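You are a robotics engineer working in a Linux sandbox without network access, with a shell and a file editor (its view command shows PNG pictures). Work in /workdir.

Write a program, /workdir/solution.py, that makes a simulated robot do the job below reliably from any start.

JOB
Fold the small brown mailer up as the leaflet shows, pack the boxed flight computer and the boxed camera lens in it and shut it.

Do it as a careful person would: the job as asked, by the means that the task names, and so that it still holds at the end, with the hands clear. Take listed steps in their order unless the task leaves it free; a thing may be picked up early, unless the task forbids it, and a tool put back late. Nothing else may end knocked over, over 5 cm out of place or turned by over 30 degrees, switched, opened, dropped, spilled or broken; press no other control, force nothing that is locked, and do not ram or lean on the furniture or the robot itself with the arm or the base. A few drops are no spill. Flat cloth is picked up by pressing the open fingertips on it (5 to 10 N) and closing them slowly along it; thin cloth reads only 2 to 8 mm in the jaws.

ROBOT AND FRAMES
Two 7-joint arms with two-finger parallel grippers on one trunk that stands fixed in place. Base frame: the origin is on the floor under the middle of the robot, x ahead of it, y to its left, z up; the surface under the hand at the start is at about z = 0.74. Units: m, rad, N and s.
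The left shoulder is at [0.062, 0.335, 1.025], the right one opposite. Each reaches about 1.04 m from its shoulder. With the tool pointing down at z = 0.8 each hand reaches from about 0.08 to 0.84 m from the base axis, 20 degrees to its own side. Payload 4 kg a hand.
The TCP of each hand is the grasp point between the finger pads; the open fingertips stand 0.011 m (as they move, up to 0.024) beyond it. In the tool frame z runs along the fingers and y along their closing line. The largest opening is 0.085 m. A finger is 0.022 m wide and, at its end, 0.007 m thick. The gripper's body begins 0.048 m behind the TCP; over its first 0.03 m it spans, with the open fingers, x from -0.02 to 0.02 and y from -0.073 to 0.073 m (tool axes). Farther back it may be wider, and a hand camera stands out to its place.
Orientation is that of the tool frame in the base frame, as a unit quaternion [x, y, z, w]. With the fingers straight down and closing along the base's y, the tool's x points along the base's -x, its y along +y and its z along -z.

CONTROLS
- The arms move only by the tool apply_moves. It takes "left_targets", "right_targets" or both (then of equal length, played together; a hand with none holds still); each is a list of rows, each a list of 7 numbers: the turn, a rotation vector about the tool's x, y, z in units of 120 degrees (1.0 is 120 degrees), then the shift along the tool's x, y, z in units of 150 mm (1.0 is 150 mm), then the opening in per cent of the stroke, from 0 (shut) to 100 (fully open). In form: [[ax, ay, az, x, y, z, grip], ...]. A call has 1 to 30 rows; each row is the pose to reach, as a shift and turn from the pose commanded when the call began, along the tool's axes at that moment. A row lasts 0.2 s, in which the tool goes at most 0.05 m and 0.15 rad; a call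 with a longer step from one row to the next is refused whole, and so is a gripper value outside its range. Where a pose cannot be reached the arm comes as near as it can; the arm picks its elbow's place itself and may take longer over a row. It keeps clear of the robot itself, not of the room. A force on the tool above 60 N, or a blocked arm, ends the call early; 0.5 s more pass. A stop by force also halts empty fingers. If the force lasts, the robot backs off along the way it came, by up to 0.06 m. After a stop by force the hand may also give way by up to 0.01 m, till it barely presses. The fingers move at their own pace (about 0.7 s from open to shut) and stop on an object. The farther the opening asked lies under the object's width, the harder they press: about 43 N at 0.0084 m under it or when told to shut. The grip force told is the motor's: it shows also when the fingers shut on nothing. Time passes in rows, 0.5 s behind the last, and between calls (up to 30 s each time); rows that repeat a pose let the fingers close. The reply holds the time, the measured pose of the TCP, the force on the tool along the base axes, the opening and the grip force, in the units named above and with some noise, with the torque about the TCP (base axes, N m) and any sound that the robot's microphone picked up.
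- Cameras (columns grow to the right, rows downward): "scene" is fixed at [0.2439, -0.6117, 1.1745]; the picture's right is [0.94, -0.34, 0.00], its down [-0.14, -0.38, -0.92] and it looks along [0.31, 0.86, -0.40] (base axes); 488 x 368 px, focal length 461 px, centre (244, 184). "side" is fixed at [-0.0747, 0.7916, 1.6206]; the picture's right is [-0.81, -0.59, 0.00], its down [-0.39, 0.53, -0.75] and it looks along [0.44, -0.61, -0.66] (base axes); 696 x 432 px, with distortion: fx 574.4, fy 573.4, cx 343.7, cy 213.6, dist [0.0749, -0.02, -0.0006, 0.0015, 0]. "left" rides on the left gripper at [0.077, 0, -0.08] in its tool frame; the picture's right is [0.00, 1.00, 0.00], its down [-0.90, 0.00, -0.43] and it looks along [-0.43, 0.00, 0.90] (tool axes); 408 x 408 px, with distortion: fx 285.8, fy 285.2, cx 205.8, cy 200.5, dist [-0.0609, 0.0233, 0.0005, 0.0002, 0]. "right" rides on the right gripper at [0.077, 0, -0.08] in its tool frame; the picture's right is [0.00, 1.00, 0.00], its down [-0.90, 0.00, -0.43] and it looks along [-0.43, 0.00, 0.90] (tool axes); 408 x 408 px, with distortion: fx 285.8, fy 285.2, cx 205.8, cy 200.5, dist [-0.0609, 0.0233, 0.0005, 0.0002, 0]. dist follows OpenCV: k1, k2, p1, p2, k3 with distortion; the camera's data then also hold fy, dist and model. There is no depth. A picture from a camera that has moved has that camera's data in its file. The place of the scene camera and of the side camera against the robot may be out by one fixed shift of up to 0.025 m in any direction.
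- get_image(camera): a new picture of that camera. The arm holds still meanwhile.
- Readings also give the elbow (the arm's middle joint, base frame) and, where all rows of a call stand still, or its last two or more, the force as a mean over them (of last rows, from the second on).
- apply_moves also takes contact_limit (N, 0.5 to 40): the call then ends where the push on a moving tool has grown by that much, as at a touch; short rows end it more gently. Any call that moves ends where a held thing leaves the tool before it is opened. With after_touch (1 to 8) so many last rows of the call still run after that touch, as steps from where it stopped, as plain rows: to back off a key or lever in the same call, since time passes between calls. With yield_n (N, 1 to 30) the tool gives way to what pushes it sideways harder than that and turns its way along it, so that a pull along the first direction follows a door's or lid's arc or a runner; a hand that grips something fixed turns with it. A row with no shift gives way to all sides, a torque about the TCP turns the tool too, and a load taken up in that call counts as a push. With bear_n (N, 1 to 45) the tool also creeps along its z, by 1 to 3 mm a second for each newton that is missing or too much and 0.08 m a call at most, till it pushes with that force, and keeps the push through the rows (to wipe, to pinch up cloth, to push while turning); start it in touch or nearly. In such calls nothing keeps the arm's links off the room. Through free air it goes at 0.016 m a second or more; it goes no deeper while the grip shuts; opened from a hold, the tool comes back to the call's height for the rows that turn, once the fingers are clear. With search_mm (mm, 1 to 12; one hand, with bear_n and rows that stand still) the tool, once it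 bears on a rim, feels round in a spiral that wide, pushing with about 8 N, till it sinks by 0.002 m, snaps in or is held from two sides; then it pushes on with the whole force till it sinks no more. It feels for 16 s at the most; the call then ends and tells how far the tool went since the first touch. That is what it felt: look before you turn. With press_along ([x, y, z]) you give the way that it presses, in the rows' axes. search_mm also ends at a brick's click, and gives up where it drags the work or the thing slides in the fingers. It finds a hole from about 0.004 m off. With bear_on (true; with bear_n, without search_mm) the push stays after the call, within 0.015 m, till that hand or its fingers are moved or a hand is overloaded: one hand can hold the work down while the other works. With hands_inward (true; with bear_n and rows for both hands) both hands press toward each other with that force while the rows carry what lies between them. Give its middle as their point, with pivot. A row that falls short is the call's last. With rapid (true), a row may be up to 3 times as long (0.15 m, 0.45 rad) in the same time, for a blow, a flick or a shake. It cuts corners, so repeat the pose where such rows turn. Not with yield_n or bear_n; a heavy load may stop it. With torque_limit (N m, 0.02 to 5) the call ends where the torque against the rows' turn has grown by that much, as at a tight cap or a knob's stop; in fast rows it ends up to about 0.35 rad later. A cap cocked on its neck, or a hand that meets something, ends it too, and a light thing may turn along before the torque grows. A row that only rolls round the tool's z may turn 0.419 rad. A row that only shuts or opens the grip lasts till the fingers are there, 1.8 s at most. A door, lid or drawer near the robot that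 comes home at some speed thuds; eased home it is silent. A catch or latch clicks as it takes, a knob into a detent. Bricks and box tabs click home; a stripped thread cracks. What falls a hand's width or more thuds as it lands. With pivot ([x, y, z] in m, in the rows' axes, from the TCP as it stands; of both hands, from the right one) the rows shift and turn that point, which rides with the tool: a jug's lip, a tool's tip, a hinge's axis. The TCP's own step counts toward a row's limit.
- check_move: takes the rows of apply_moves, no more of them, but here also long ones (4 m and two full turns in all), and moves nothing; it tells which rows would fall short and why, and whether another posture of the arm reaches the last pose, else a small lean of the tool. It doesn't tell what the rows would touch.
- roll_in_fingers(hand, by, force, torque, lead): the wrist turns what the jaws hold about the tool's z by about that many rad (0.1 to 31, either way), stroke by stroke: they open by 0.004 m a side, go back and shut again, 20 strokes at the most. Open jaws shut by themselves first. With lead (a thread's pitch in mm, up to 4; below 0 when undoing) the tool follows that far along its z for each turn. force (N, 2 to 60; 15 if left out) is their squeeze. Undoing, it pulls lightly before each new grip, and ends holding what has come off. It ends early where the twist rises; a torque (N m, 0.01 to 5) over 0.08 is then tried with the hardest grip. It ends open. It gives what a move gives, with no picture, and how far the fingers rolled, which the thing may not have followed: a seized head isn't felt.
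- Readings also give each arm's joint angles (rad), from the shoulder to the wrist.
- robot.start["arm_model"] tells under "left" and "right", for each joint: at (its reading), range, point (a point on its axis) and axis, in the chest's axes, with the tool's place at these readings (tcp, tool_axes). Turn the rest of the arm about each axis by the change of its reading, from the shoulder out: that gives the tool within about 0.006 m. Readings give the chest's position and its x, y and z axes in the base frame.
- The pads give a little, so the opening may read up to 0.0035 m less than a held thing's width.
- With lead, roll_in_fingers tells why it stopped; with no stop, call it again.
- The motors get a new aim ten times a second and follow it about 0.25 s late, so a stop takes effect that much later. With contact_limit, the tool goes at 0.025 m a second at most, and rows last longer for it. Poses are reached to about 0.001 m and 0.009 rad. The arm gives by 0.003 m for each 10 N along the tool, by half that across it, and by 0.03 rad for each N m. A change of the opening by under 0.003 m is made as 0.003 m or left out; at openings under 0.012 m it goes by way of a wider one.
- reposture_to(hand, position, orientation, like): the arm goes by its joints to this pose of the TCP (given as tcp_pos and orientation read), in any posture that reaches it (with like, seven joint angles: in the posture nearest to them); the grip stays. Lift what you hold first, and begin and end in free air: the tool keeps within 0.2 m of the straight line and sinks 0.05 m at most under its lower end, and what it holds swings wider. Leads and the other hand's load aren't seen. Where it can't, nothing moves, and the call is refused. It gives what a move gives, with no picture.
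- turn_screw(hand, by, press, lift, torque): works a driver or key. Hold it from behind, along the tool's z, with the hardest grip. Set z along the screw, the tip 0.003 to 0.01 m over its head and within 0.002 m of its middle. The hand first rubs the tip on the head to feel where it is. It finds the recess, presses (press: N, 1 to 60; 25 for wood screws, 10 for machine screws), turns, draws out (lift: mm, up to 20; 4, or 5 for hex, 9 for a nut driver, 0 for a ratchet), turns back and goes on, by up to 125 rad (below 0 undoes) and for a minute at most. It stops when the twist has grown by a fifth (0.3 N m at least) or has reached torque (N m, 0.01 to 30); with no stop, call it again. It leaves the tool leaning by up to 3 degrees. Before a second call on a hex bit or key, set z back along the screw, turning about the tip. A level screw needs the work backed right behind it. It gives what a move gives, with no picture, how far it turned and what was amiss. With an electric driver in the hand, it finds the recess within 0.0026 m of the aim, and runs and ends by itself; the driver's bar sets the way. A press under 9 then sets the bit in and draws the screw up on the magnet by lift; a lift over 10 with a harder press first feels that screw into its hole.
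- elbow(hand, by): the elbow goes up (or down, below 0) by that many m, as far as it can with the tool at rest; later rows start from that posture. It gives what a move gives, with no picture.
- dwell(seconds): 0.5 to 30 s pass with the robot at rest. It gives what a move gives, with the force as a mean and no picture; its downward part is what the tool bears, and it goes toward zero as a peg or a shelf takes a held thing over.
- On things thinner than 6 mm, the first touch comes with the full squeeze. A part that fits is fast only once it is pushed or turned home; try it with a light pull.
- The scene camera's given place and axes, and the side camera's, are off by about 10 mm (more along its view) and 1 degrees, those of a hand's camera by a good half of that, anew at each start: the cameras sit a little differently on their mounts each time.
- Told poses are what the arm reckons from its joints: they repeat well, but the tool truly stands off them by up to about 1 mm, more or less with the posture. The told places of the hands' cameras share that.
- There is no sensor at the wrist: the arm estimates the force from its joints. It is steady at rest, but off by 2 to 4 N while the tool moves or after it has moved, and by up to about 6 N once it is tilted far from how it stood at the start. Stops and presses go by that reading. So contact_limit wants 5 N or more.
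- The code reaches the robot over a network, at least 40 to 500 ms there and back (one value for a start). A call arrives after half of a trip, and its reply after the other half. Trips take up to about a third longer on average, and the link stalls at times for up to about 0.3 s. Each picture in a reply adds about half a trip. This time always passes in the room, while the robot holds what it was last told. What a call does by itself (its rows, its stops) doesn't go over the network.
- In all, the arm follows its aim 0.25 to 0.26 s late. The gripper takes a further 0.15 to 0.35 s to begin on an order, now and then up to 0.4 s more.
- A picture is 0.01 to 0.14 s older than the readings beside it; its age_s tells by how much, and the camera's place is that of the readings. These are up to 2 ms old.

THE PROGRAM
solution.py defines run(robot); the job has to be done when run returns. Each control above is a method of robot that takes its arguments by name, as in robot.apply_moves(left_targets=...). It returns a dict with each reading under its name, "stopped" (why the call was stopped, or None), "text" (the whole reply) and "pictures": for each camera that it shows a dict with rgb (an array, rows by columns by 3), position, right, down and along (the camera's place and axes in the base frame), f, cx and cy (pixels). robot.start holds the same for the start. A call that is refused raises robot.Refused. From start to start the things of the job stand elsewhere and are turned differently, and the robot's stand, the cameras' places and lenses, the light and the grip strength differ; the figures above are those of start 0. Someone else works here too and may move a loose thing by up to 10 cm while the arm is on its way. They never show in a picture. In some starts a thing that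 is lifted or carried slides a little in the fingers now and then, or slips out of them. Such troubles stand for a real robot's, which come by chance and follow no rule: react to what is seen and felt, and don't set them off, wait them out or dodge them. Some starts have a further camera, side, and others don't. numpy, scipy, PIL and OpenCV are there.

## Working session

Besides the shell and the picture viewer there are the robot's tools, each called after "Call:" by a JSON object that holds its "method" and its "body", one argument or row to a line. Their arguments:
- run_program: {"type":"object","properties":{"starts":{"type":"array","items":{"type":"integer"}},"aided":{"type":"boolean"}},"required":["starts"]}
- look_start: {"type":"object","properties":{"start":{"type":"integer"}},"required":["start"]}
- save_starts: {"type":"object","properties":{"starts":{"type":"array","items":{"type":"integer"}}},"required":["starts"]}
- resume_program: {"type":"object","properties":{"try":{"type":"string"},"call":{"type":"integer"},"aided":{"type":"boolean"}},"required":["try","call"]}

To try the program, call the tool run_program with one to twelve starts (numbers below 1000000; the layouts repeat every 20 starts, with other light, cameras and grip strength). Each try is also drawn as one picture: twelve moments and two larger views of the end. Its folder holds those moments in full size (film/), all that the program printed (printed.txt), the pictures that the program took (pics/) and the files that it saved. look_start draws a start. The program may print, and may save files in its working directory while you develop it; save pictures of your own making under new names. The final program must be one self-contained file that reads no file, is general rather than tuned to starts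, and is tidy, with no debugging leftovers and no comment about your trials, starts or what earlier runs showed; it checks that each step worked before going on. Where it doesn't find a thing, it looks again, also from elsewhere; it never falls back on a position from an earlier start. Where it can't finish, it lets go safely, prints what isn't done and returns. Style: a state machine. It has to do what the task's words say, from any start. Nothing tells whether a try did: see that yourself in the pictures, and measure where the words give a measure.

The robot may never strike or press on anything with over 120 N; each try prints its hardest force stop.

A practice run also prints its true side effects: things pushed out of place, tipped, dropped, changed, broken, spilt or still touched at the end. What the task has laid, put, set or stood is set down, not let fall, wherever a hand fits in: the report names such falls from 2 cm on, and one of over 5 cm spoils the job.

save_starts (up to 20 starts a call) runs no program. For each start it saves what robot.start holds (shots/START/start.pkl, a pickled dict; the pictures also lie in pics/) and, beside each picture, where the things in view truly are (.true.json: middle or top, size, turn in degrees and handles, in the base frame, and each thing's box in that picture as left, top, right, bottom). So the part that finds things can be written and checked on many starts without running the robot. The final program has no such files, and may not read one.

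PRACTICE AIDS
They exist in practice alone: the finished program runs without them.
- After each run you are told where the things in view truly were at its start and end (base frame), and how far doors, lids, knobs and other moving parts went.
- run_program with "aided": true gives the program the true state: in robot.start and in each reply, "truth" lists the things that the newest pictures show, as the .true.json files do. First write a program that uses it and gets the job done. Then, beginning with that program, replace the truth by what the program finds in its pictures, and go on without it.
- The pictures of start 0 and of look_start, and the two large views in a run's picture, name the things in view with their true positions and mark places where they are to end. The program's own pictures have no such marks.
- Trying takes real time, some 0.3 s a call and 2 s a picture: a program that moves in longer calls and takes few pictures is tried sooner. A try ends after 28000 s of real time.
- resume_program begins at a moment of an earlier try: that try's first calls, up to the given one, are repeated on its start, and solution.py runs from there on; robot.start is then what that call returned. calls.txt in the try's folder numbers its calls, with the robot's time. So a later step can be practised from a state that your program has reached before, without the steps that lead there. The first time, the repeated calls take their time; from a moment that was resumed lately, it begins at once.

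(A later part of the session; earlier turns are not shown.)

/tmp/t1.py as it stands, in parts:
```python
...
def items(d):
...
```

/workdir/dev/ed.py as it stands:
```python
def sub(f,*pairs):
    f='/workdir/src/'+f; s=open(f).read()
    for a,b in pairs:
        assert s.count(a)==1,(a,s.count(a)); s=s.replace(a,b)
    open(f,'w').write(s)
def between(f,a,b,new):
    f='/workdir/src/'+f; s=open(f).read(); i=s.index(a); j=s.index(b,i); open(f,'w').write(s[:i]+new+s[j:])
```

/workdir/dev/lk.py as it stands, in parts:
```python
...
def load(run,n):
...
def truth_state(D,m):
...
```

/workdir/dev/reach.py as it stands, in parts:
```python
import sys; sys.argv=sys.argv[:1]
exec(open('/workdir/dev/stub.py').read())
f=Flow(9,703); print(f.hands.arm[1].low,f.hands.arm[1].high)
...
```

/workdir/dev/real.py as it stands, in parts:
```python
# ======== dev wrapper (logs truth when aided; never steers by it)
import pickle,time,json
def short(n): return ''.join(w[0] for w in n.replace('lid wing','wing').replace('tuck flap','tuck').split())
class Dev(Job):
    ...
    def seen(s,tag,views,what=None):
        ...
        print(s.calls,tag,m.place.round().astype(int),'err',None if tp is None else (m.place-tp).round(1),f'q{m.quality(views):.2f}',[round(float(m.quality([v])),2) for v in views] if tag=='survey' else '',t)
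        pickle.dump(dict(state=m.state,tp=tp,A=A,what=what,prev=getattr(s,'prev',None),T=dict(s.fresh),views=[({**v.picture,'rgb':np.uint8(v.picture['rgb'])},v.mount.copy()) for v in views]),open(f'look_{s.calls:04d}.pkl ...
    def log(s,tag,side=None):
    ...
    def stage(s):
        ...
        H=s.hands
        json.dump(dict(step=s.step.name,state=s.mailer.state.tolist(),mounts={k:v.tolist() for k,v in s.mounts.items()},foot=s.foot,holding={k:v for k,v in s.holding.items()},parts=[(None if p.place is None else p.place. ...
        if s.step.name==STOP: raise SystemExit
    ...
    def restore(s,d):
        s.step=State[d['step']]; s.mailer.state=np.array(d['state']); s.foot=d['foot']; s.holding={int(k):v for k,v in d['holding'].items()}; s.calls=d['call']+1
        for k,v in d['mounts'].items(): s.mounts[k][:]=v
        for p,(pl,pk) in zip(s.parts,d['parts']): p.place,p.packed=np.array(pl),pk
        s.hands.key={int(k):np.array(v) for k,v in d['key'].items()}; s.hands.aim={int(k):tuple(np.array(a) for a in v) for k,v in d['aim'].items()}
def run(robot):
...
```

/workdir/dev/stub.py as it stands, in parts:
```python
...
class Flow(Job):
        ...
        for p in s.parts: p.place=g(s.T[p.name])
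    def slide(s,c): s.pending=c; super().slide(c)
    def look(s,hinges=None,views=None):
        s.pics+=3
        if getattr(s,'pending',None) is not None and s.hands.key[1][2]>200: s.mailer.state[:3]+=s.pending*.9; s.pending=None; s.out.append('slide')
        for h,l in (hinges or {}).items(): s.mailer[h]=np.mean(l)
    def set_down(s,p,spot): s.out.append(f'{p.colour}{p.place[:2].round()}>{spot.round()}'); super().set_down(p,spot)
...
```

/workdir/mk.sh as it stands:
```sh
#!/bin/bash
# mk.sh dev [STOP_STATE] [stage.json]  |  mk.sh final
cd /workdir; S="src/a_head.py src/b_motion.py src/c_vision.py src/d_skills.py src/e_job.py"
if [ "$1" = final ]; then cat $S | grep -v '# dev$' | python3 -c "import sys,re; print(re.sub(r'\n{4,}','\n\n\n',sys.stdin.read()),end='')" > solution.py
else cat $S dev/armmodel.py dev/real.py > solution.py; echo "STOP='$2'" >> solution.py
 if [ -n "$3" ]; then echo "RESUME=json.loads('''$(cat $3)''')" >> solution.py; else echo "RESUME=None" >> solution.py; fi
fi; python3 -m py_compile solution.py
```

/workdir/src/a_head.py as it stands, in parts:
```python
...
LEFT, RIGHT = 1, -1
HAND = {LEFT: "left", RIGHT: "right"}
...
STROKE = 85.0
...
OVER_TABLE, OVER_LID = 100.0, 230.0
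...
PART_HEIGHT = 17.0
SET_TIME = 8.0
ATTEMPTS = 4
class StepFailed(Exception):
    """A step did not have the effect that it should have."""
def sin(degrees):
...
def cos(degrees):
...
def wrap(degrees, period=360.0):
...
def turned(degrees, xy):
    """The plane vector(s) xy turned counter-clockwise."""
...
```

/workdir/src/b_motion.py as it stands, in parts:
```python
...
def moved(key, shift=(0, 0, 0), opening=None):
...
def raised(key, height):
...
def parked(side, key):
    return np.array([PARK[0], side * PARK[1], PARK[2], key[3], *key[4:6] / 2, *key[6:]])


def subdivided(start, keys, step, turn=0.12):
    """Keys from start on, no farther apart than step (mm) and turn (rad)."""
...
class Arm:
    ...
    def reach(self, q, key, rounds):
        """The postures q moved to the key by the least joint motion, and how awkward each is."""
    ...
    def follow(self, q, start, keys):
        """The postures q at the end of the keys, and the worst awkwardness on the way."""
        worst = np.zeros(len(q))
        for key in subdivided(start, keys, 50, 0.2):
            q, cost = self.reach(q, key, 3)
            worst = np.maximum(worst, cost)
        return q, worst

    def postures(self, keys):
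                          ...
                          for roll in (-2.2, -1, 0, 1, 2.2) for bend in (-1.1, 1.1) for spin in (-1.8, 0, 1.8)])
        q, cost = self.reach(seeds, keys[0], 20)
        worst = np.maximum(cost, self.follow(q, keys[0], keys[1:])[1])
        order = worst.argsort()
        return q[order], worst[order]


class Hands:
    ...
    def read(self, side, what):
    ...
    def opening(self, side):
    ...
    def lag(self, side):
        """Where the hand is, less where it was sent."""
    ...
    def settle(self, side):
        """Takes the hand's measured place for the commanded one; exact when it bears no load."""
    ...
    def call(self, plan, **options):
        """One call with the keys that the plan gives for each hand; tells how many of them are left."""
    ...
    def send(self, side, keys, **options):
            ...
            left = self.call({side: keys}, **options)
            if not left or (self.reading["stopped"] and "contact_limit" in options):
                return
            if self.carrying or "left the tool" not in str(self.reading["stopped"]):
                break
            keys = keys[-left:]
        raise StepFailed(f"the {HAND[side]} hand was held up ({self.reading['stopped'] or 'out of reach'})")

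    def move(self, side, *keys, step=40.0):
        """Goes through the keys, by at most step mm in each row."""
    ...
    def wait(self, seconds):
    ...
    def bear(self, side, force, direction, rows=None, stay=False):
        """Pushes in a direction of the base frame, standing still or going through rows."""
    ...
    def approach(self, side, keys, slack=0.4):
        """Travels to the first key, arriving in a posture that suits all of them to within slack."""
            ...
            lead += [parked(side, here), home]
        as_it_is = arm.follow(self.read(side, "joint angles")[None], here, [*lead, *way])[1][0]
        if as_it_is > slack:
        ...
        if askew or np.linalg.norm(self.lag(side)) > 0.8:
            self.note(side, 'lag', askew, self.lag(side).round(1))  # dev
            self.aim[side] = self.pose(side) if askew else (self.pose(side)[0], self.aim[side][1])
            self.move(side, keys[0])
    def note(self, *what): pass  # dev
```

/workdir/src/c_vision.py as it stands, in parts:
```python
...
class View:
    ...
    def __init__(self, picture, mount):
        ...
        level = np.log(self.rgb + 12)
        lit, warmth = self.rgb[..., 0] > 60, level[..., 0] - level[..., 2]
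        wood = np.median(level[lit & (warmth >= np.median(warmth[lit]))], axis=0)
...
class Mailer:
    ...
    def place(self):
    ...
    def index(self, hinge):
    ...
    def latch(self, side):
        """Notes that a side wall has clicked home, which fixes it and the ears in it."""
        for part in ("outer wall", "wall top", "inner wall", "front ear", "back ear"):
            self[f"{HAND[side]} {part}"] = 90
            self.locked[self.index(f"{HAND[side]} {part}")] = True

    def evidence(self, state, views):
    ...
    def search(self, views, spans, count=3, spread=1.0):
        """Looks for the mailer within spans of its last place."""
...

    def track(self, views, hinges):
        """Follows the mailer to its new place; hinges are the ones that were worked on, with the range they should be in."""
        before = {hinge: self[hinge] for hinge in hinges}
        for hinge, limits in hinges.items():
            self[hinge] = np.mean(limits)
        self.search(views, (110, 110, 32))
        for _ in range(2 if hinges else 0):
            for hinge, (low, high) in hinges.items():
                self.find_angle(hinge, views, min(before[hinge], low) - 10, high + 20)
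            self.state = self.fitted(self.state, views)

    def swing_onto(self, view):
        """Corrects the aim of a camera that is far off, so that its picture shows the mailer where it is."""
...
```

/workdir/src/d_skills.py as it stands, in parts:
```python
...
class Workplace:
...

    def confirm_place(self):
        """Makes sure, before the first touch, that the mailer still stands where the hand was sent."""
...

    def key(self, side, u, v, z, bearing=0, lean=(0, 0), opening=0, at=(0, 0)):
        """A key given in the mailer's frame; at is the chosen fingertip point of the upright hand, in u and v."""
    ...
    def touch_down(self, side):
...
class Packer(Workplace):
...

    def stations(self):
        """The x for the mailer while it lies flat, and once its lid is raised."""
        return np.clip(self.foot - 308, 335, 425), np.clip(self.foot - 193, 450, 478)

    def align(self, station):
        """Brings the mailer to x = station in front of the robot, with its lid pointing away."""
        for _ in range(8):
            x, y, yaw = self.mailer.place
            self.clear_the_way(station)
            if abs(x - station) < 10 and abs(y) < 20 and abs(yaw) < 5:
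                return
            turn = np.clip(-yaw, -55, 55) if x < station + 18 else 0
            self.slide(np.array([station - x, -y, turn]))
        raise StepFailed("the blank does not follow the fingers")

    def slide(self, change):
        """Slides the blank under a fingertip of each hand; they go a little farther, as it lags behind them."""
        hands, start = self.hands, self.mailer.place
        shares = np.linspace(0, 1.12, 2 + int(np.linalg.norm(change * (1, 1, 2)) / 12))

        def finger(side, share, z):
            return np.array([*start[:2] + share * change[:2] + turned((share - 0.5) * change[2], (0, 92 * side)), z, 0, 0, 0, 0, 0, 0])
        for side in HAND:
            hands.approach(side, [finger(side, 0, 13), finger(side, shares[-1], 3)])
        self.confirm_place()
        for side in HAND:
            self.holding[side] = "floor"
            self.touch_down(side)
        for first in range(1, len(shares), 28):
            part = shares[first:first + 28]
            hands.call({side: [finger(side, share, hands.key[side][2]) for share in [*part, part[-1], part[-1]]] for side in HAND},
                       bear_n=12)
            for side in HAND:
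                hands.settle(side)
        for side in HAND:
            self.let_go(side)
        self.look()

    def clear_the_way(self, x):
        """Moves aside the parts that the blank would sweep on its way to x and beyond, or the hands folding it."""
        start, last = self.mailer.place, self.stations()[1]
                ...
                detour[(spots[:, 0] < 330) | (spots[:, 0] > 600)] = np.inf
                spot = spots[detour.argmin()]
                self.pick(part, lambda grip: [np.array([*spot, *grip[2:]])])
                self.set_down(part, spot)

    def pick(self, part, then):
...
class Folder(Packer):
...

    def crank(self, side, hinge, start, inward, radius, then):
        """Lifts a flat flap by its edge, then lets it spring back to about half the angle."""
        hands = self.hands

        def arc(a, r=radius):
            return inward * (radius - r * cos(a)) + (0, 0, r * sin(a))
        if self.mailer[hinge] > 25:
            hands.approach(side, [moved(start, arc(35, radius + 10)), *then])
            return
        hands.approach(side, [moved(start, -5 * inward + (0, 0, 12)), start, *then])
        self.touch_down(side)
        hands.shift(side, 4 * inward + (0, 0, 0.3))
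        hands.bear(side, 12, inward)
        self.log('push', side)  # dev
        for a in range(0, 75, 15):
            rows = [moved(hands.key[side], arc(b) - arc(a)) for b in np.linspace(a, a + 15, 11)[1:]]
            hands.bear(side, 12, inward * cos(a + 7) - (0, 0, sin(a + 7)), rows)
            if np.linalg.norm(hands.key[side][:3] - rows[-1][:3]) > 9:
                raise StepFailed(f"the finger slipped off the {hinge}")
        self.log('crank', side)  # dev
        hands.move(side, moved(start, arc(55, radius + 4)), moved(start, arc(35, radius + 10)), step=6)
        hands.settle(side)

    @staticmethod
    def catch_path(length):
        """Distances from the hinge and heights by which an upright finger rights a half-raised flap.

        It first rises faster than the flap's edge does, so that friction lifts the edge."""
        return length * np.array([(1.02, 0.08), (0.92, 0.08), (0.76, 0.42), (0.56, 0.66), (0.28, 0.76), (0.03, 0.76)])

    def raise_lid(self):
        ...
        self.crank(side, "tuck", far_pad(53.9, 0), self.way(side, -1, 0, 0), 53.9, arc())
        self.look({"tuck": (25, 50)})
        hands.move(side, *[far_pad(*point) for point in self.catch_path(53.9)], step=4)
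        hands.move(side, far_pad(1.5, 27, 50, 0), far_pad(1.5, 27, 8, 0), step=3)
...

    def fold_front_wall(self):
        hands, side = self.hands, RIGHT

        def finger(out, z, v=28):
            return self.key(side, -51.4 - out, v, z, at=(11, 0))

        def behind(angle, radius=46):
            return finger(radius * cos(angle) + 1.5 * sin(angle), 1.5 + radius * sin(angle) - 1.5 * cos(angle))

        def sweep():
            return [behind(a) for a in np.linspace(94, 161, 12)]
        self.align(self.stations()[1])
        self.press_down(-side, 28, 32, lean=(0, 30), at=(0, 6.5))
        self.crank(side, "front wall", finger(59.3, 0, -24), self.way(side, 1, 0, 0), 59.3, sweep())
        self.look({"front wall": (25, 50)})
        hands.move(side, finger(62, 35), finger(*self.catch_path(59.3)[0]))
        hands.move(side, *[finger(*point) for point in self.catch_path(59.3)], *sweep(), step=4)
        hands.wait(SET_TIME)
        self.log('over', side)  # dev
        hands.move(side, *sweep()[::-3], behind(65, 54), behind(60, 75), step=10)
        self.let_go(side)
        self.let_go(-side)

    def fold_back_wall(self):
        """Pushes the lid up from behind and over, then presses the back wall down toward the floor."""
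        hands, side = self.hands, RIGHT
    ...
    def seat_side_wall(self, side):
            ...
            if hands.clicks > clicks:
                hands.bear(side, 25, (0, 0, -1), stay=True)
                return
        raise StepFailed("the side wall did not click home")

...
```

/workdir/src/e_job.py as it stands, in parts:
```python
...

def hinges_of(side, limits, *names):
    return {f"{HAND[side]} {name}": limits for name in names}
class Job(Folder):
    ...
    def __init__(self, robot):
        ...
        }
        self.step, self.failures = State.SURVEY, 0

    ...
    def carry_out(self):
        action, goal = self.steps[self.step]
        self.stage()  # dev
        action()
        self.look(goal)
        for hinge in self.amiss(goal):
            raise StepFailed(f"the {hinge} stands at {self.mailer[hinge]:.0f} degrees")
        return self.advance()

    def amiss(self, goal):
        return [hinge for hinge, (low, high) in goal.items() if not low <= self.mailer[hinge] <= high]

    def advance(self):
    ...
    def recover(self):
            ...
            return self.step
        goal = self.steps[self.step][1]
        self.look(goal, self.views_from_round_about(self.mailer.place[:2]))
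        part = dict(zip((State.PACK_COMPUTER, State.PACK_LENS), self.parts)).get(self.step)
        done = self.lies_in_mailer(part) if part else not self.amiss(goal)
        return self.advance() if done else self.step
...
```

View /tmp/a.png

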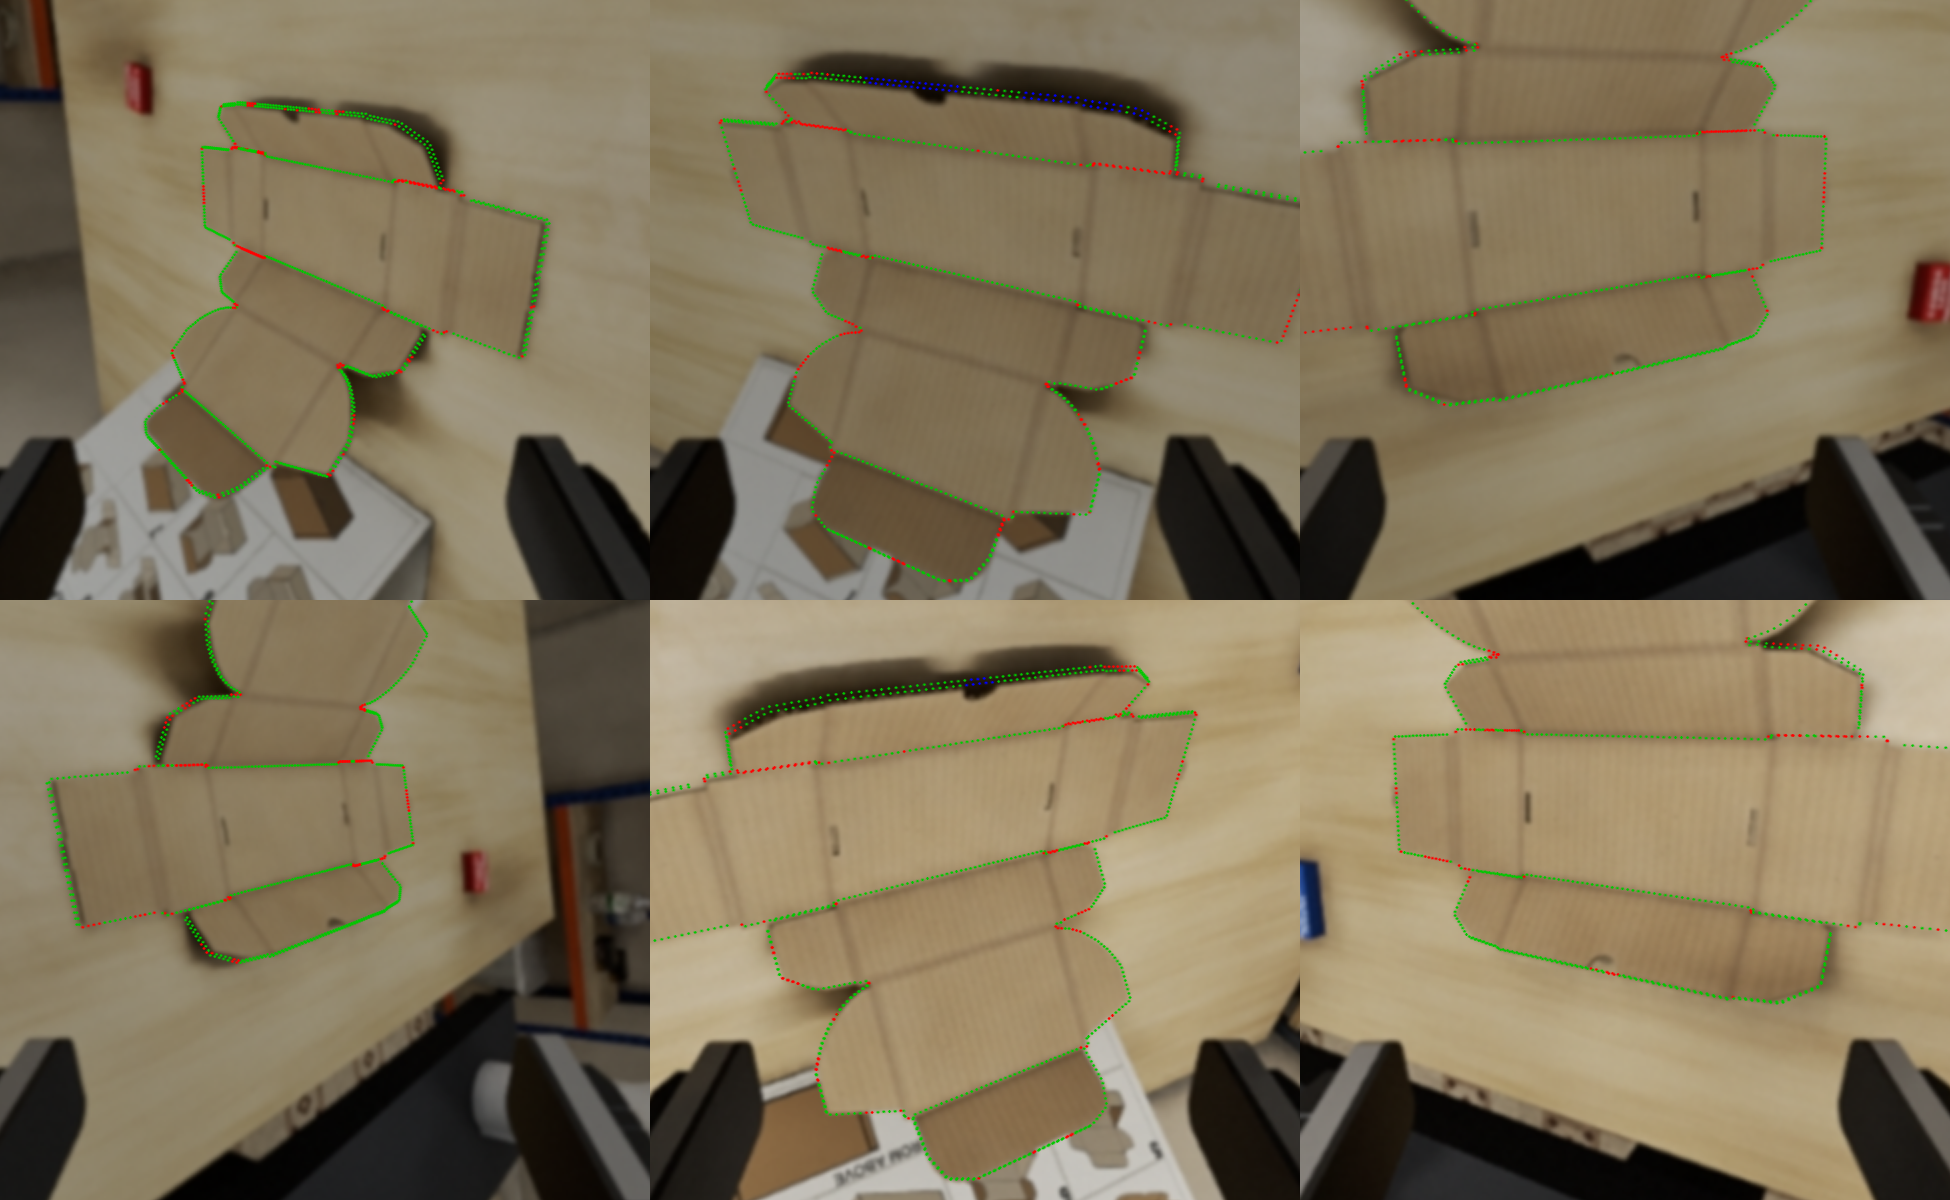

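```bash
cd /workdir; python3 - <<'E'
exec(open('/workdir/dev/ed.py').read())
sub('c_vision.py',
('lit, warmth = self.rgb[..., 0] > 60, level','lit, warmth = self.rgb[..., 0] >= min(60, self.rgb[..., 0].max()), level'))
between('c_vision.py','    def track(','    def swing_onto','''    def track(self, views, hinges):
        """Follows the mailer to its new place; hinges are the ones that were worked on, each with the angle it should have."""
        before = {hinge: self[hinge] for hinge in hinges}
        for hinge, angle in hinges.items():
            self[hinge] = angle
        self.search(views, (110, 110, 32))
        for _ in range(2 if hinges else 0):
            for hinge, angle in hinges.items():
                self.find_angle(hinge, views, min(before[hinge], angle) - 14, max(before[hinge], angle) + 14)
            self.state = self.fitted(self.state, views)

''')
sub('b_motion.py',
('''        """The postures q at the end of the keys, and the worst awkwardness on the way."""
        worst = np.zeros(len(q))
        for key in subdivided(start, keys, 50, 0.2):
            q, cost = self.reach(q, key, 3)
            worst = np.maximum(worst, cost)
        return q, worst
''','''        """How awkward it gets to follow the keys from each of the postures q."""
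        costs = []
        for key in subdivided(start, [start, *keys], 50, 0.2):
            q, cost = self.reach(q, key, 3)
            costs.append(cost)
        return 0.7 * np.max(costs, 0) + 0.3 * np.mean(costs, 0)
'''),
('''        q, cost = self.reach(seeds, keys[0], 20)
        worst = np.maximum(cost, self.follow(q, keys[0], keys[1:])[1])
        order = worst.argsort()
        return q[order], worst[order]
''','''        q = self.reach(seeds, keys[0], 20)[0]
        costs = self.follow(q, keys[0], keys[1:])
        return q[costs.argsort()], np.sort(costs)
'''),
('here, [*lead, *way])[1][0]','here, [*lead, *way])[0]'),
('''            if not left or (self.reading["stopped"] and "contact_limit" in options):
                return
''','''            stopped = self.reading["stopped"]
            if left and not stopped: self.note(side, 'short', left, len(keys), self.reading["text"][:200])  # dev
            if "contact_limit" in options if stopped else left <= 1:
                return
'''),
('''not in str(self.reading["stopped"]):''','''not in str(stopped):'''),
('''({self.reading['stopped'] or 'out of reach'})''','''({stopped or 'out of reach'})'''),
("            self.note(side, 'lag', askew, self.lag(side).round(1))  # dev\n","            if askew or np.linalg.norm(self.lag(side)) > 2.5: self.note(side, 'lag', askew, self.lag(side).round(1))  # dev\n"))
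between('d_skills.py','    def stations(self):','    def clear_the_way','''    def stations(self):
        """The x for the mailer while it lies flat, and once its lid is raised."""
        return np.clip(self.foot - 308, 335, 425), np.clip(self.foot - 195, 450, 462)

    def align(self, station):
        """Brings the mailer to x = station in front of the robot, with its lid pointing away."""
        for _ in range(20):
            x, y, yaw = self.mailer.place
            self.clear_the_way(station)
            if abs(x - station) < 8 and abs(y) < 15 and abs(yaw) < 4:
                for side in HAND:
                    self.let_go(side)
                return
            turn = np.clip(-yaw, -35, 35) if x < station + 18 else 0
            self.slide(np.array([station - x, -y]), turn)
        raise StepFailed("the blank does not follow the fingers")

    def slide(self, shift, turn):
        """One stroke toward a shift and turn of the blank, under a fingertip of each hand; it lags behind them."""
        hands, (*origin, yaw) = self.hands, self.mailer.place
        pairs = np.array(SLIDING_POINTS if self.mailer["back wall"] < 10 else SLIDING_POINTS[:1])
        pair = max([*pairs, *pairs[:, ::-1]], key=lambda pair: turned(yaw + turn / 2, (pair[0] - pair[1]) / np.linalg.norm(pair[0] - pair[1]))[1])
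        middle, half = turned(yaw, pair.mean(0)), turned(yaw, (pair[0] - pair[1]) / 2)
        shift = shift + turned(turn, middle) - middle
        travel = max(np.linalg.norm(shift + side * (turned(turn, half) - half)) for side in HAND)
        shares = np.linspace(-0.15, 1.2, 12) * min(1, 115 / travel)

        def finger(side, share, z):
            return np.array([*origin + middle + share * shift + turned(share * turn, side * half), z, (share - 0.5) * turn, 0, 0, 0, 0, 0])
        for side in HAND:
            hands.approach(side, [finger(side, shares[0], 13), finger(side, shares[-1], 3)], slack=0.8)
        self.holding = dict.fromkeys(HAND, "floor")
        if self.has_moved():
            return
        for side in HAND:
            self.touch_down(side)
        hands.call({side: [finger(side, share, hands.key[side][2]) for share in shares[[0, 0, *range(12), -1, -1]]] for side in HAND},
                   bear_n=12)
        for side in HAND:
            hands.settle(side)
        hands.call({side: [moved(hands.key[side], (0, 0, z)) for z in (10, 40, 70)] for side in HAND})
        self.mailer.state[:3] = *origin + middle + shares[-1] / 1.2 * shift - turned(shares[-1] / 1.2 * turn, middle), yaw + shares[-1] / 1.2 * turn
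        self.look()

''')
sub('a_head.py',('SET_TIME = 8.0','''SLIDING_POINTS = (((0, 185), (0, -185)), ((168, 92), (-76, -98)), ((165, 0), (-80, 0)), ((168, -92), (-76, 98)))
SET_TIME = 8.0'''))
between('d_skills.py','    def confirm_place','    def key(','''    def has_moved(self):
        before = self.mailer.place
        self.look()
        return np.linalg.norm(wrap(self.mailer.place - before) * (1, 1, 2)) > 7

    def confirm_place(self):
        """Makes sure, before the first touch, that the mailer still stands where the hand was sent."""
        if self.has_moved():
            raise StepFailed("the mailer has moved")

''')
sub('d_skills.py',
('''                spot = spots[detour.argmin()]
''','''                spot = spots[detour.argmin()]
                for side in HAND:
                    self.let_go(side)
'''))
between('d_skills.py','    def crank(','    @staticmethod','''    def crank(self, side, hinge, start, inward, radius, then):
        """Lifts a flat flap by the friction of a pad on its edge, until it stays half raised; the pad ends beside that edge."""
        hands = self.hands

        def arc(a, r=radius):
            return inward * (radius - r * cos(a)) + (0, 0, r * sin(a))
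        beside = moved(start, arc(35, radius + 10))
        if self.mailer[hinge] > 25:
            hands.approach(side, [beside, *then])
            return
        for _ in range(ATTEMPTS):
            hands.approach(side, [moved(start, -6 * inward + (0, 0, 12)), start, *then])
            self.touch_down(side)
            hands.shift(side, 4 * inward + (0, 0, 0.3))
            hands.bear(side, 12, inward)
            self.log('push', side)  # dev
            for a in range(0, 75, 15):
                rows = [moved(hands.key[side], arc(b) - arc(a)) for b in np.linspace(a, a + 15, 11)[1:]]
                hands.bear(side, 12, inward * cos(a + 7) - (0, 0, sin(a + 7)), rows)
                if np.linalg.norm(hands.key[side][:3] - rows[-1][:3]) > 9:
                    break
            self.log(f'crank{a}', side)  # dev
            hands.move(side, moved(start, arc(55, radius + 4)), beside, step=6)
            hands.settle(side)
            self.look({hinge: 42})
            if self.mailer[hinge] > 25:
                return
        raise StepFailed(f"the {hinge} stays flat")

''')
sub('d_skills.py',('''        self.look({"tuck": (25, 50)})
''',''))
between('d_skills.py','    def fold_front_wall','    def fold_back_wall','''    def fold_front_wall(self):
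        hands, side = self.hands, RIGHT

        def near_pad(out, z, v=-22, opening=STROKE):
            return self.key(side, -51.4 - out, v, z, bearing=90, lean=(-4, 0), opening=opening, at=(-opening / 2, 0))

        def behind(angle, radius=46):
            return near_pad(radius * cos(angle) + 1.5 * sin(angle), 1.5 + radius * sin(angle) - 1.5 * cos(angle), 24, 32)

        def sweep():
            return [behind(a) for a in np.linspace(94, 161, 12)]
        self.align(self.stations()[1])
        self.press_down(-side, 32, 58, bearing=90, lean=(0, 35), at=(0, 11))
        self.crank(side, "front wall", near_pad(59.3, 0), self.way(side, 1, 0, 0), 59.3, sweep())
        catch = [near_pad(*point, 24) for point in self.catch_path(59.3)]
        hands.move(side, near_pad(66, 35, 24), moved(catch[0], self.way(side, -3, 0, 0)))
        hands.move(side, *catch, moved(sweep()[0]), step=4)
        hands.move(side, *sweep(), step=4)
        hands.wait(SET_TIME)
        self.log('over', side)  # dev
        hands.move(side, *sweep()[::-3], behind(75, 54), behind(75, 80), step=10)
        self.let_go(side)
        self.let_go(-side)

''')
sub('d_skills.py',('''        hands.move(side, *catch, moved(sweep()[0]), step=4)
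        hands.move(side, *sweep(), step=4)
''','''        hands.move(side, *catch, step=4)
        hands.move(side, *[near_pad(1.8, 45, 24, opening) for opening in range(80, 31, -4)])
        hands.move(side, *sweep(), step=4)
'''),
('''                hands.bear(side, 25, (0, 0, -1), stay=True)
                return''','''                hands.bear(side, 25, (0, 0, -1), stay=True)
                self.mailer.latch(side)
                return'''))
between('e_job.py','def hinges_of','        self.step, self.failures = State.SURVEY','''def hinges_of(side, angles, *names):
    return {f"{HAND[side]} {name}": angles for name in names}


class Job(Folder):
    """The state machine: each step is carried out, checked in the pictures, and tried again after a failure."""

    def __init__(self, robot):
        super().__init__(robot)
        square, (computer, lens) = (77, 90), self.parts

        def splayed(ear, angle):
            return {f"{name} {ear}": (-90, angle) for name in HAND.values()}

        def turned_in(name):
            return {"front wall": (75, 87), "back wall": (75, 87), f"{name} back ear": square, f"{name} front ear": square}
        # For each step: what does it, and for each hinge that it bends the least angle that will do and the usual one.
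        self.steps = {
            State.SURVEY: (self.survey, {}),
            State.RAISE_LID: (self.raise_lid, {"back wall": (28, 46), "tuck": (15, 32)}),
            State.FRONT_WALL: (self.fold_front_wall, {"front wall": square, **splayed("front ear", -33)}),
            State.BACK_WALL: (self.fold_back_wall, {"back wall": square, **splayed("back ear", -19)}),
            State.LEFT_EARS: (lambda: self.fold_ears(LEFT), turned_in("left")),
            State.LEFT_WALL: (lambda: self.roll_side_wall(LEFT), {"left outer wall": square}),
            State.RIGHT_EARS: (lambda: self.fold_ears(RIGHT), turned_in("right")),
            State.RIGHT_WALL: (lambda: self.roll_side_wall(RIGHT), {"right outer wall": square}),
            State.PACK_COMPUTER: (lambda: self.pack(computer), {}),
            State.PACK_LENS: (lambda: self.pack(lens), {}),
            State.LEFT_WING: (lambda: self.fold_wing(LEFT), {"left wing": (80, 95)}),
            State.RIGHT_WING: (lambda: self.fold_wing(RIGHT), {"right wing": (80, 95)}),
            State.TUCK: (self.crease_tuck, {"tuck": (48, 64)}),
            State.SHUT: (self.shut_lid, {"lid": (86, 91)}),
        }
''')
sub('e_job.py',('''def hinges_of(side, angles, *names):
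    return {f"{HAND[side]} {name}": angles for name in names}


''',''),
('''        action, goal = self.steps[self.step]
        self.stage()  # dev
        action()
        self.look(goal)
        for hinge in self.amiss(goal):
''','''        self.stage()  # dev
        self.steps[self.step][0]()
        for hinge in self.hinges_amiss():
'''),
('''    def amiss(self, goal):
        return [hinge for hinge, (low, high) in goal.items() if not low <= self.mailer[hinge] <= high]
''','''    def hinges_amiss(self, views=None):
        """Looks, and names the hinges that the present step has not bent far enough."""
        goal = self.steps[self.step][1]
        self.look({hinge: usual for hinge, (_, usual) in goal.items()}, views)
        return [hinge for hinge, (least, _) in goal.items() if self.mailer[hinge] < least]
'''),
('''        goal = self.steps[self.step][1]
        self.look(goal, self.views_from_round_about(self.mailer.place[:2]))
''','''        amiss = self.hinges_amiss(self.views_from_round_about(self.mailer.place[:2]))
'''),('not self.amiss(goal)','not amiss'))
sub('c_vision.py',('''        for part in ("outer wall", "wall top", "inner wall", "front ear", "back ear"):
            self[f"{HAND[side]} {part}"] = 90
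            self.locked[self.index(f"{HAND[side]} {part}")] = True
''','''        parts = ("outer wall", "wall top", "inner wall", "front ear", "back ear")
        for hinge in ("front wall", "back wall", *[f"{HAND[side]} {part}" for part in parts]):
            self[hinge], self.locked[self.index(hinge)] = 90, True
'''),('which fixes it and the ears in it','which fixes it, the ears in it and their walls'))
s=open('dev/real.py').read()
s=s.replace("import pickle,time,json\n","""import pickle,time,json,builtins
LOG=open('log.txt','w')
def print(*a):
    builtins.print(*a,file=LOG,flush=True)
    if str(a[0]).startswith(('Could','Not done','The mailer','end')): builtins.print(*[str(x)[:110] for x in a])
""")
s=s.replace("""w{s.hands.opening(side):.0f}\"""","""w{s.hands.opening(side):.0f} oF{s.hands.read(-side,'force').round().astype(int)}\"""")
s=s.replace("state=s.mailer.state.tolist(),","state=s.mailer.state.tolist(),locked=s.mailer.locked.tolist(),").replace("s.foot=d['foot'];","s.foot=d['foot']; s.mailer.locked[:]=d.get('locked',False);")
s=s.replace("dict(state=m.state,","dict(state=m.state,locked=m.locked,step=s.step.name,")
s=s.replace("s.hands.key={int","s.hands.clear_z=OVER_LID if s.mailer['back wall']>20 else OVER_TABLE\n        s.hands.key={int")
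open('dev/real.py','w').write(s)
s=open('dev/stub.py').read()
s=s.replace("    def slide(s,c): s.pending=c; super().slide(c)\n","    def slide(s,*c): s.out.append('slide'); super().slide(*c)\n")
s=s.replace("        if getattr(s,'pending',None) is not None and s.hands.key[1][2]>200: s.mailer.state[:3]+=s.pending*.9; s.pending=None; s.out.append('slide')\n","")
open('dev/stub.py','w').write(s)
E
grep -n clear_z dev/real.py src/e_job.py | cut -c1-120; export OMP_NUM_THREADS=1 OPENBLAS_NUM_THREADS=1; (python3 dev/stub.py 9 18 7 > /tmp/r1 2>&1 &  python3 dev/stub.py 14 17 4 > /tmp/r2 2>&1; wait); cat /tmp/r1 /tmp/r2 | cut -c1-230
```

```text
dev/real.py:64:        s.hands.clear_z=OVER_LID if s.mailer['back wall']>20 else OVER_TABLE
src/e_job.py:100:            if held != "wall" and hands.key[side][2] < hands.clear_z:
   before FRONT_WALL {'left': (1.8, [-0.1, 0.7, 0.7, 1.5, -0.8, 2.0, -2.3], [426.0, 300.0, 262.0, -180.0, 18.0, 51.0])}
   before BACK_WALL {'left': (1.8, [-0.1, 0.7, 0.7, 1.5, -0.8, 2.0, -2.3], [426.0, 300.0, 262.0, -180.0, 18.0, 51.0])}
   before PACK_COMPUTER {'right': (3.05, [-0.3, 0.0, -0.4, 1.9, 0.0, 1.0, 3.1], [430.0, -310.0, 270.0, -180.0, -10.0, 0.0]), 'left': (3.04, [-0.3, 0.0, -0.4, 1.9, 0.0, 1.0, 3.1], [430.0, 310.0, 270.0, -180.0, -10.0, -0.0])}
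   before RIGHT_WING {'right': (5.47, [0.3, 0.0, 0.2, 1.9, -0.0, 1.1, 3.1], [430.0, -310.0, 270.0, -180.0, -9.0, -0.0])}
   before SHUT {'left': (5.38, [0.3, 0.0, 0.2, 1.9, 0.0, 1.1, 3.1], [430.0, 310.0, 270.0, -180.0, -9.0, 0.0])}
The mailer is folded, packed and shut.
9 700 [462.   0.   0.] blue[465. 260.]>[573. 300.] red[ 397. -323.]>[ 373. -360.] slide slide slide slide slide slide t 1045 calls 357 rep 22 pics 137 cpu 9
   before FRONT_WALL {'left': (1.8, [-0.1, 0.7, 0.6, 1.5, -0.8, 2.0, -2.3], [426.0, 300.0, 262.0, -180.0, 18.0, 51.0])}
   before BACK_WALL {'left': (1.8, [-0.1, 0.7, 0.6, 1.5, -0.8, 2.0, -2.3], [426.0, 300.0, 262.0, -180.0, 18.0, 51.0])}
   before PACK_COMPUTER {'right': (3.04, [-0.3, 0.0, -0.4, 1.9, 0.0, 1.0, 3.1], [430.0, -310.0, 270.0, -180.0, -10.0, 0.0]), 'left': (3.04, [-0.3, 0.0, -0.4, 1.9, 0.0, 1.0, 3.1], [430.0, 310.0, 270.0, -180.0, -10.0, -0.0])}
   before RIGHT_WING {'right': (5.45, [0.2, 0.0, 0.2, 1.9, 0.0, 1.1, 3.1], [430.0, -310.0, 270.0, -180.0, -9.0, -0.0])}
   before SHUT {'left': (5.47, [0.2, 0.0, 0.2, 1.9, -0.0, 1.1, 3.1], [430.0, 310.0, 270.0, -180.0, -9.0, 0.0])}
The mailer is folded, packed and shut.
18 700 [462.   0.   0.] red[ 469. -253.]>[ 553. -280.] slide slide slide slide slide t 1034 calls 346 rep 25 pics 127 cpu 9
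   before FRONT_WALL {'left': (1.99, [-0.2, 0.7, 0.4, 1.4, 2.4, -2.0, 0.7], [425.0, 300.0, 263.0, -181.0, 26.0, 50.0])}
   before BACK_WALL {'left': (1.99, [-0.2, 0.7, 0.4, 1.4, 2.4, -2.0, 0.7], [425.0, 300.0, 263.0, -181.0, 26.0, 50.0])}
   before PACK_COMPUTER {'right': (3.05, [-0.2, 0.0, -0.3, 1.9, 0.0, 1.0, 3.1], [430.0, -310.0, 270.0, -180.0, -10.0, 0.0]), 'left': (3.05, [-0.2, 0.0, -0.3, 1.9, 0.0, 1.0, 3.1], [430.0, 310.0, 270.0, -180.0, -10.0, 0.0])}
   before SHUT {'left': (5.42, [0.3, 0.0, 0.2, 1.9, -0.0, 1.1, 3.1], [430.0, 310.0, 270.0, -180.0, -9.0, 0.0])}
The mailer is folded, packed and shut.
7 650 [456.81   0.    -0.01] slide slide t 970 calls 319 rep 29 pics 105 cpu 8
   before PACK_COMPUTER {'right': (3.04, [-0.3, 0.0, -0.4, 1.9, 0.0, 1.0, 3.1], [430.0, -310.0, 270.0, -180.0, -10.0, 0.0]), 'left': (3.05, [-0.3, 0.0, -0.4, 1.9, 0.0, 1.0, 3.1], [430.0, 310.0, 270.0, -180.0, -10.0, -0.0])}
   before RIGHT_WING {'right': (5.44, [0.2, 0.0, 0.2, 1.9, -0.0, 1.1, 3.1], [430.0, -310.0, 270.0, -180.0, -9.0, -0.0])}
   before SHUT {'left': (5.45, [0.2, 0.0, 0.2, 1.9, -0.0, 1.1, 3.1], [430.0, 310.0, 270.0, -180.0, -9.0, 0.0])}
The mailer is folded, packed and shut.
14 750 [462.   0.   0.] blue[493. 305.]>[563. 320.] red[ 526. -313.]>[ 563. -330.] slide slide slide slide t 1021 calls 350 rep 24 pics 125 cpu 9
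   before PACK_COMPUTER {'right': (3.03, [-0.3, 0.0, -0.4, 1.9, 0.0, 1.0, 3.1], [430.0, -310.0, 270.0, -180.0, -10.0, 0.0]), 'left': (3.04, [-0.3, 0.0, -0.4, 1.9, 0.0, 1.0, 3.1], [430.0, 310.0, 270.0, -180.0, -10.0, -0.0])}
   before RIGHT_WING {'right': (5.41, [0.3, 0.0, 0.2, 1.9, 0.0, 1.1, 3.1], [430.0, -310.0, 270.0, -180.0, -9.0, -0.0])}
   before SHUT {'left': (5.47, [0.2, 0.0, 0.2, 1.9, -0.0, 1.1, 3.1], [430.0, 310.0, 270.0, -180.0, -9.0, 0.0])}
The mailer is folded, packed and shut.
17 700 [462.   0.   0.] blue[441. 348.]>[433. 410.] red[ 429. -317.]>[ 373. -350.] slide slide slide slide t 1036 calls 350 rep 24 pics 125 cpu 9
   before RAISE_LID {'left': (6.83, [0.1, 0.2, 0.1, 1.7, -0.0, 1.2, 3.1], [430.0, 310.0, 257.0, -180.0, -0.0, -0.0])}
   before PACK_COMPUTER {'right': (3.05, [-0.3, 0.0, -0.4, 1.9, 0.0, 1.0, 3.1], [430.0, -310.0, 270.0, -180.0, -10.0, 0.0]), 'left': (3.04, [-0.3, 0.0, -0.4, 1.9, 0.0, 1.0, 3.1], [430.0, 310.0, 270.0, -180.0, -10.0, -0.0])}
   before RIGHT_WING {'right': (5.46, [0.2, 0.0, 0.2, 1.9, -0.0, 1.1, 3.1], [430.0, -310.0, 270.0, -180.0, -9.0, -0.0])}
   before SHUT {'left': (5.42, [0.2, 0.0, 0.2, 1.9, 0.0, 1.1, 3.1], [430.0, 310.0, 270.0, -180.0, -9.0, 0.0])}
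The mailer is folded, packed and shut.
4 800 [462.   0.   0.] blue[512. 182.]>[573. 280.] slide slide slide t 991 calls 334 rep 25 pics 115 cpu 8
```

```bash
cd /workdir; python3 - <<'E'
exec(open('/workdir/dev/ed.py').read())
sub('b_motion.py',('PARK[2], key[3], *key[4:6] / 2','PARK[2], side * max(side * key[3], -160), *key[4:6] / 2'))
E
cat > dev/tune.py <<'E'
exec(open('/workdir/dev/lk.py').read())
def trial(runs,every=2):
    E={'flat':[],'half':[],'box':[]}
    for run in runs:
        fs=sorted(glob.glob(f'/workdir/runs/{run}/look_*.pkl')); D,V,m=load(run,int(fs[0][-8:-4]))
        old=[V[0].mount.copy(),V[4].mount.copy(),V[8].mount.copy()]; M=[o.copy() for o in old]
        for i,v in enumerate(V): v.mount=M[i//4]
        for _ in range(2): m.state=m.fitted(m.state,V,1,M)
        for f in fs[1::every]:
            D,V,m=load(run,int(f[-8:-4]))
            if D['tp'] is None or len(V)!=3: continue
            for v,k in zip(V,M): v.mount=k
            m.state=truth_state(D,m)
            for side in HAND:
                if m[HAND[side]+' outer wall']>60: m.latch(side)
            s=m.fitted(m.state+np.r_[np.random.RandomState(len(f)).randn(3)*(1.5,1.5,.5),np.zeros(len(m.state)-3)],V)
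            E['box' if m.locked.any() else 'half' if m['front wall']>60 else 'flat'].append(s[:3]-D['tp'])
    return ' '.join(f"{k} rms{np.sqrt(np.mean(np.square(v),0)).round(2).tolist()} max{np.abs(v).max(0)}" for k,v in E.items())
if __name__=='__main__':
    runs=['042_start6','042_start9','042_start7','042_start4']
    for a in sys.argv[1:]:
        EDGE_CONTRAST,EDGE_SHADOW=eval(a); print(a,trial(runs),flush=True)
E
export OMP_NUM_THREADS=1 OPENBLAS_NUM_THREADS=1; ./mk.sh dev; nohup python3 dev/tune.py .018,2 .04,2 .08,2 .16,2 .018,1 .04,1 .08,1 .16,1 .04,0 .08,0 > /tmp/t1 2>&1 &
python3 dev/stub.py 17 | cut -c1-200
```

```text
   before RIGHT_EARS {'left': (1.99, [1.1, 0.7, 0.5, 2.2, 2.4, -0.0, -0.0], [480.0, 81.0, 33.0, -180.0, -28.0, -0.0])}
   before PACK_COMPUTER {'right': (2.38, [1.6, 0.6, 0.9, 2.3, 2.0, 0.0, 0.3], [444.0, -84.0, 105.0, -180.0, -37.0, 0.0]), 'left': (2.38, [1.6, 0.6, 0.9, 2.3, 2.0, 0.0, 0.3], [444.0, 84.0, 105.0, -180.
The mailer is folded, packed and shut.
17 700 [462.   0.   0.] blue[441. 348.]>[433. 410.] red[ 429. -317.]>[ 373. -350.] slide slide slide slide t 1009 calls 344 rep 22 pics 125 cpu 9
```

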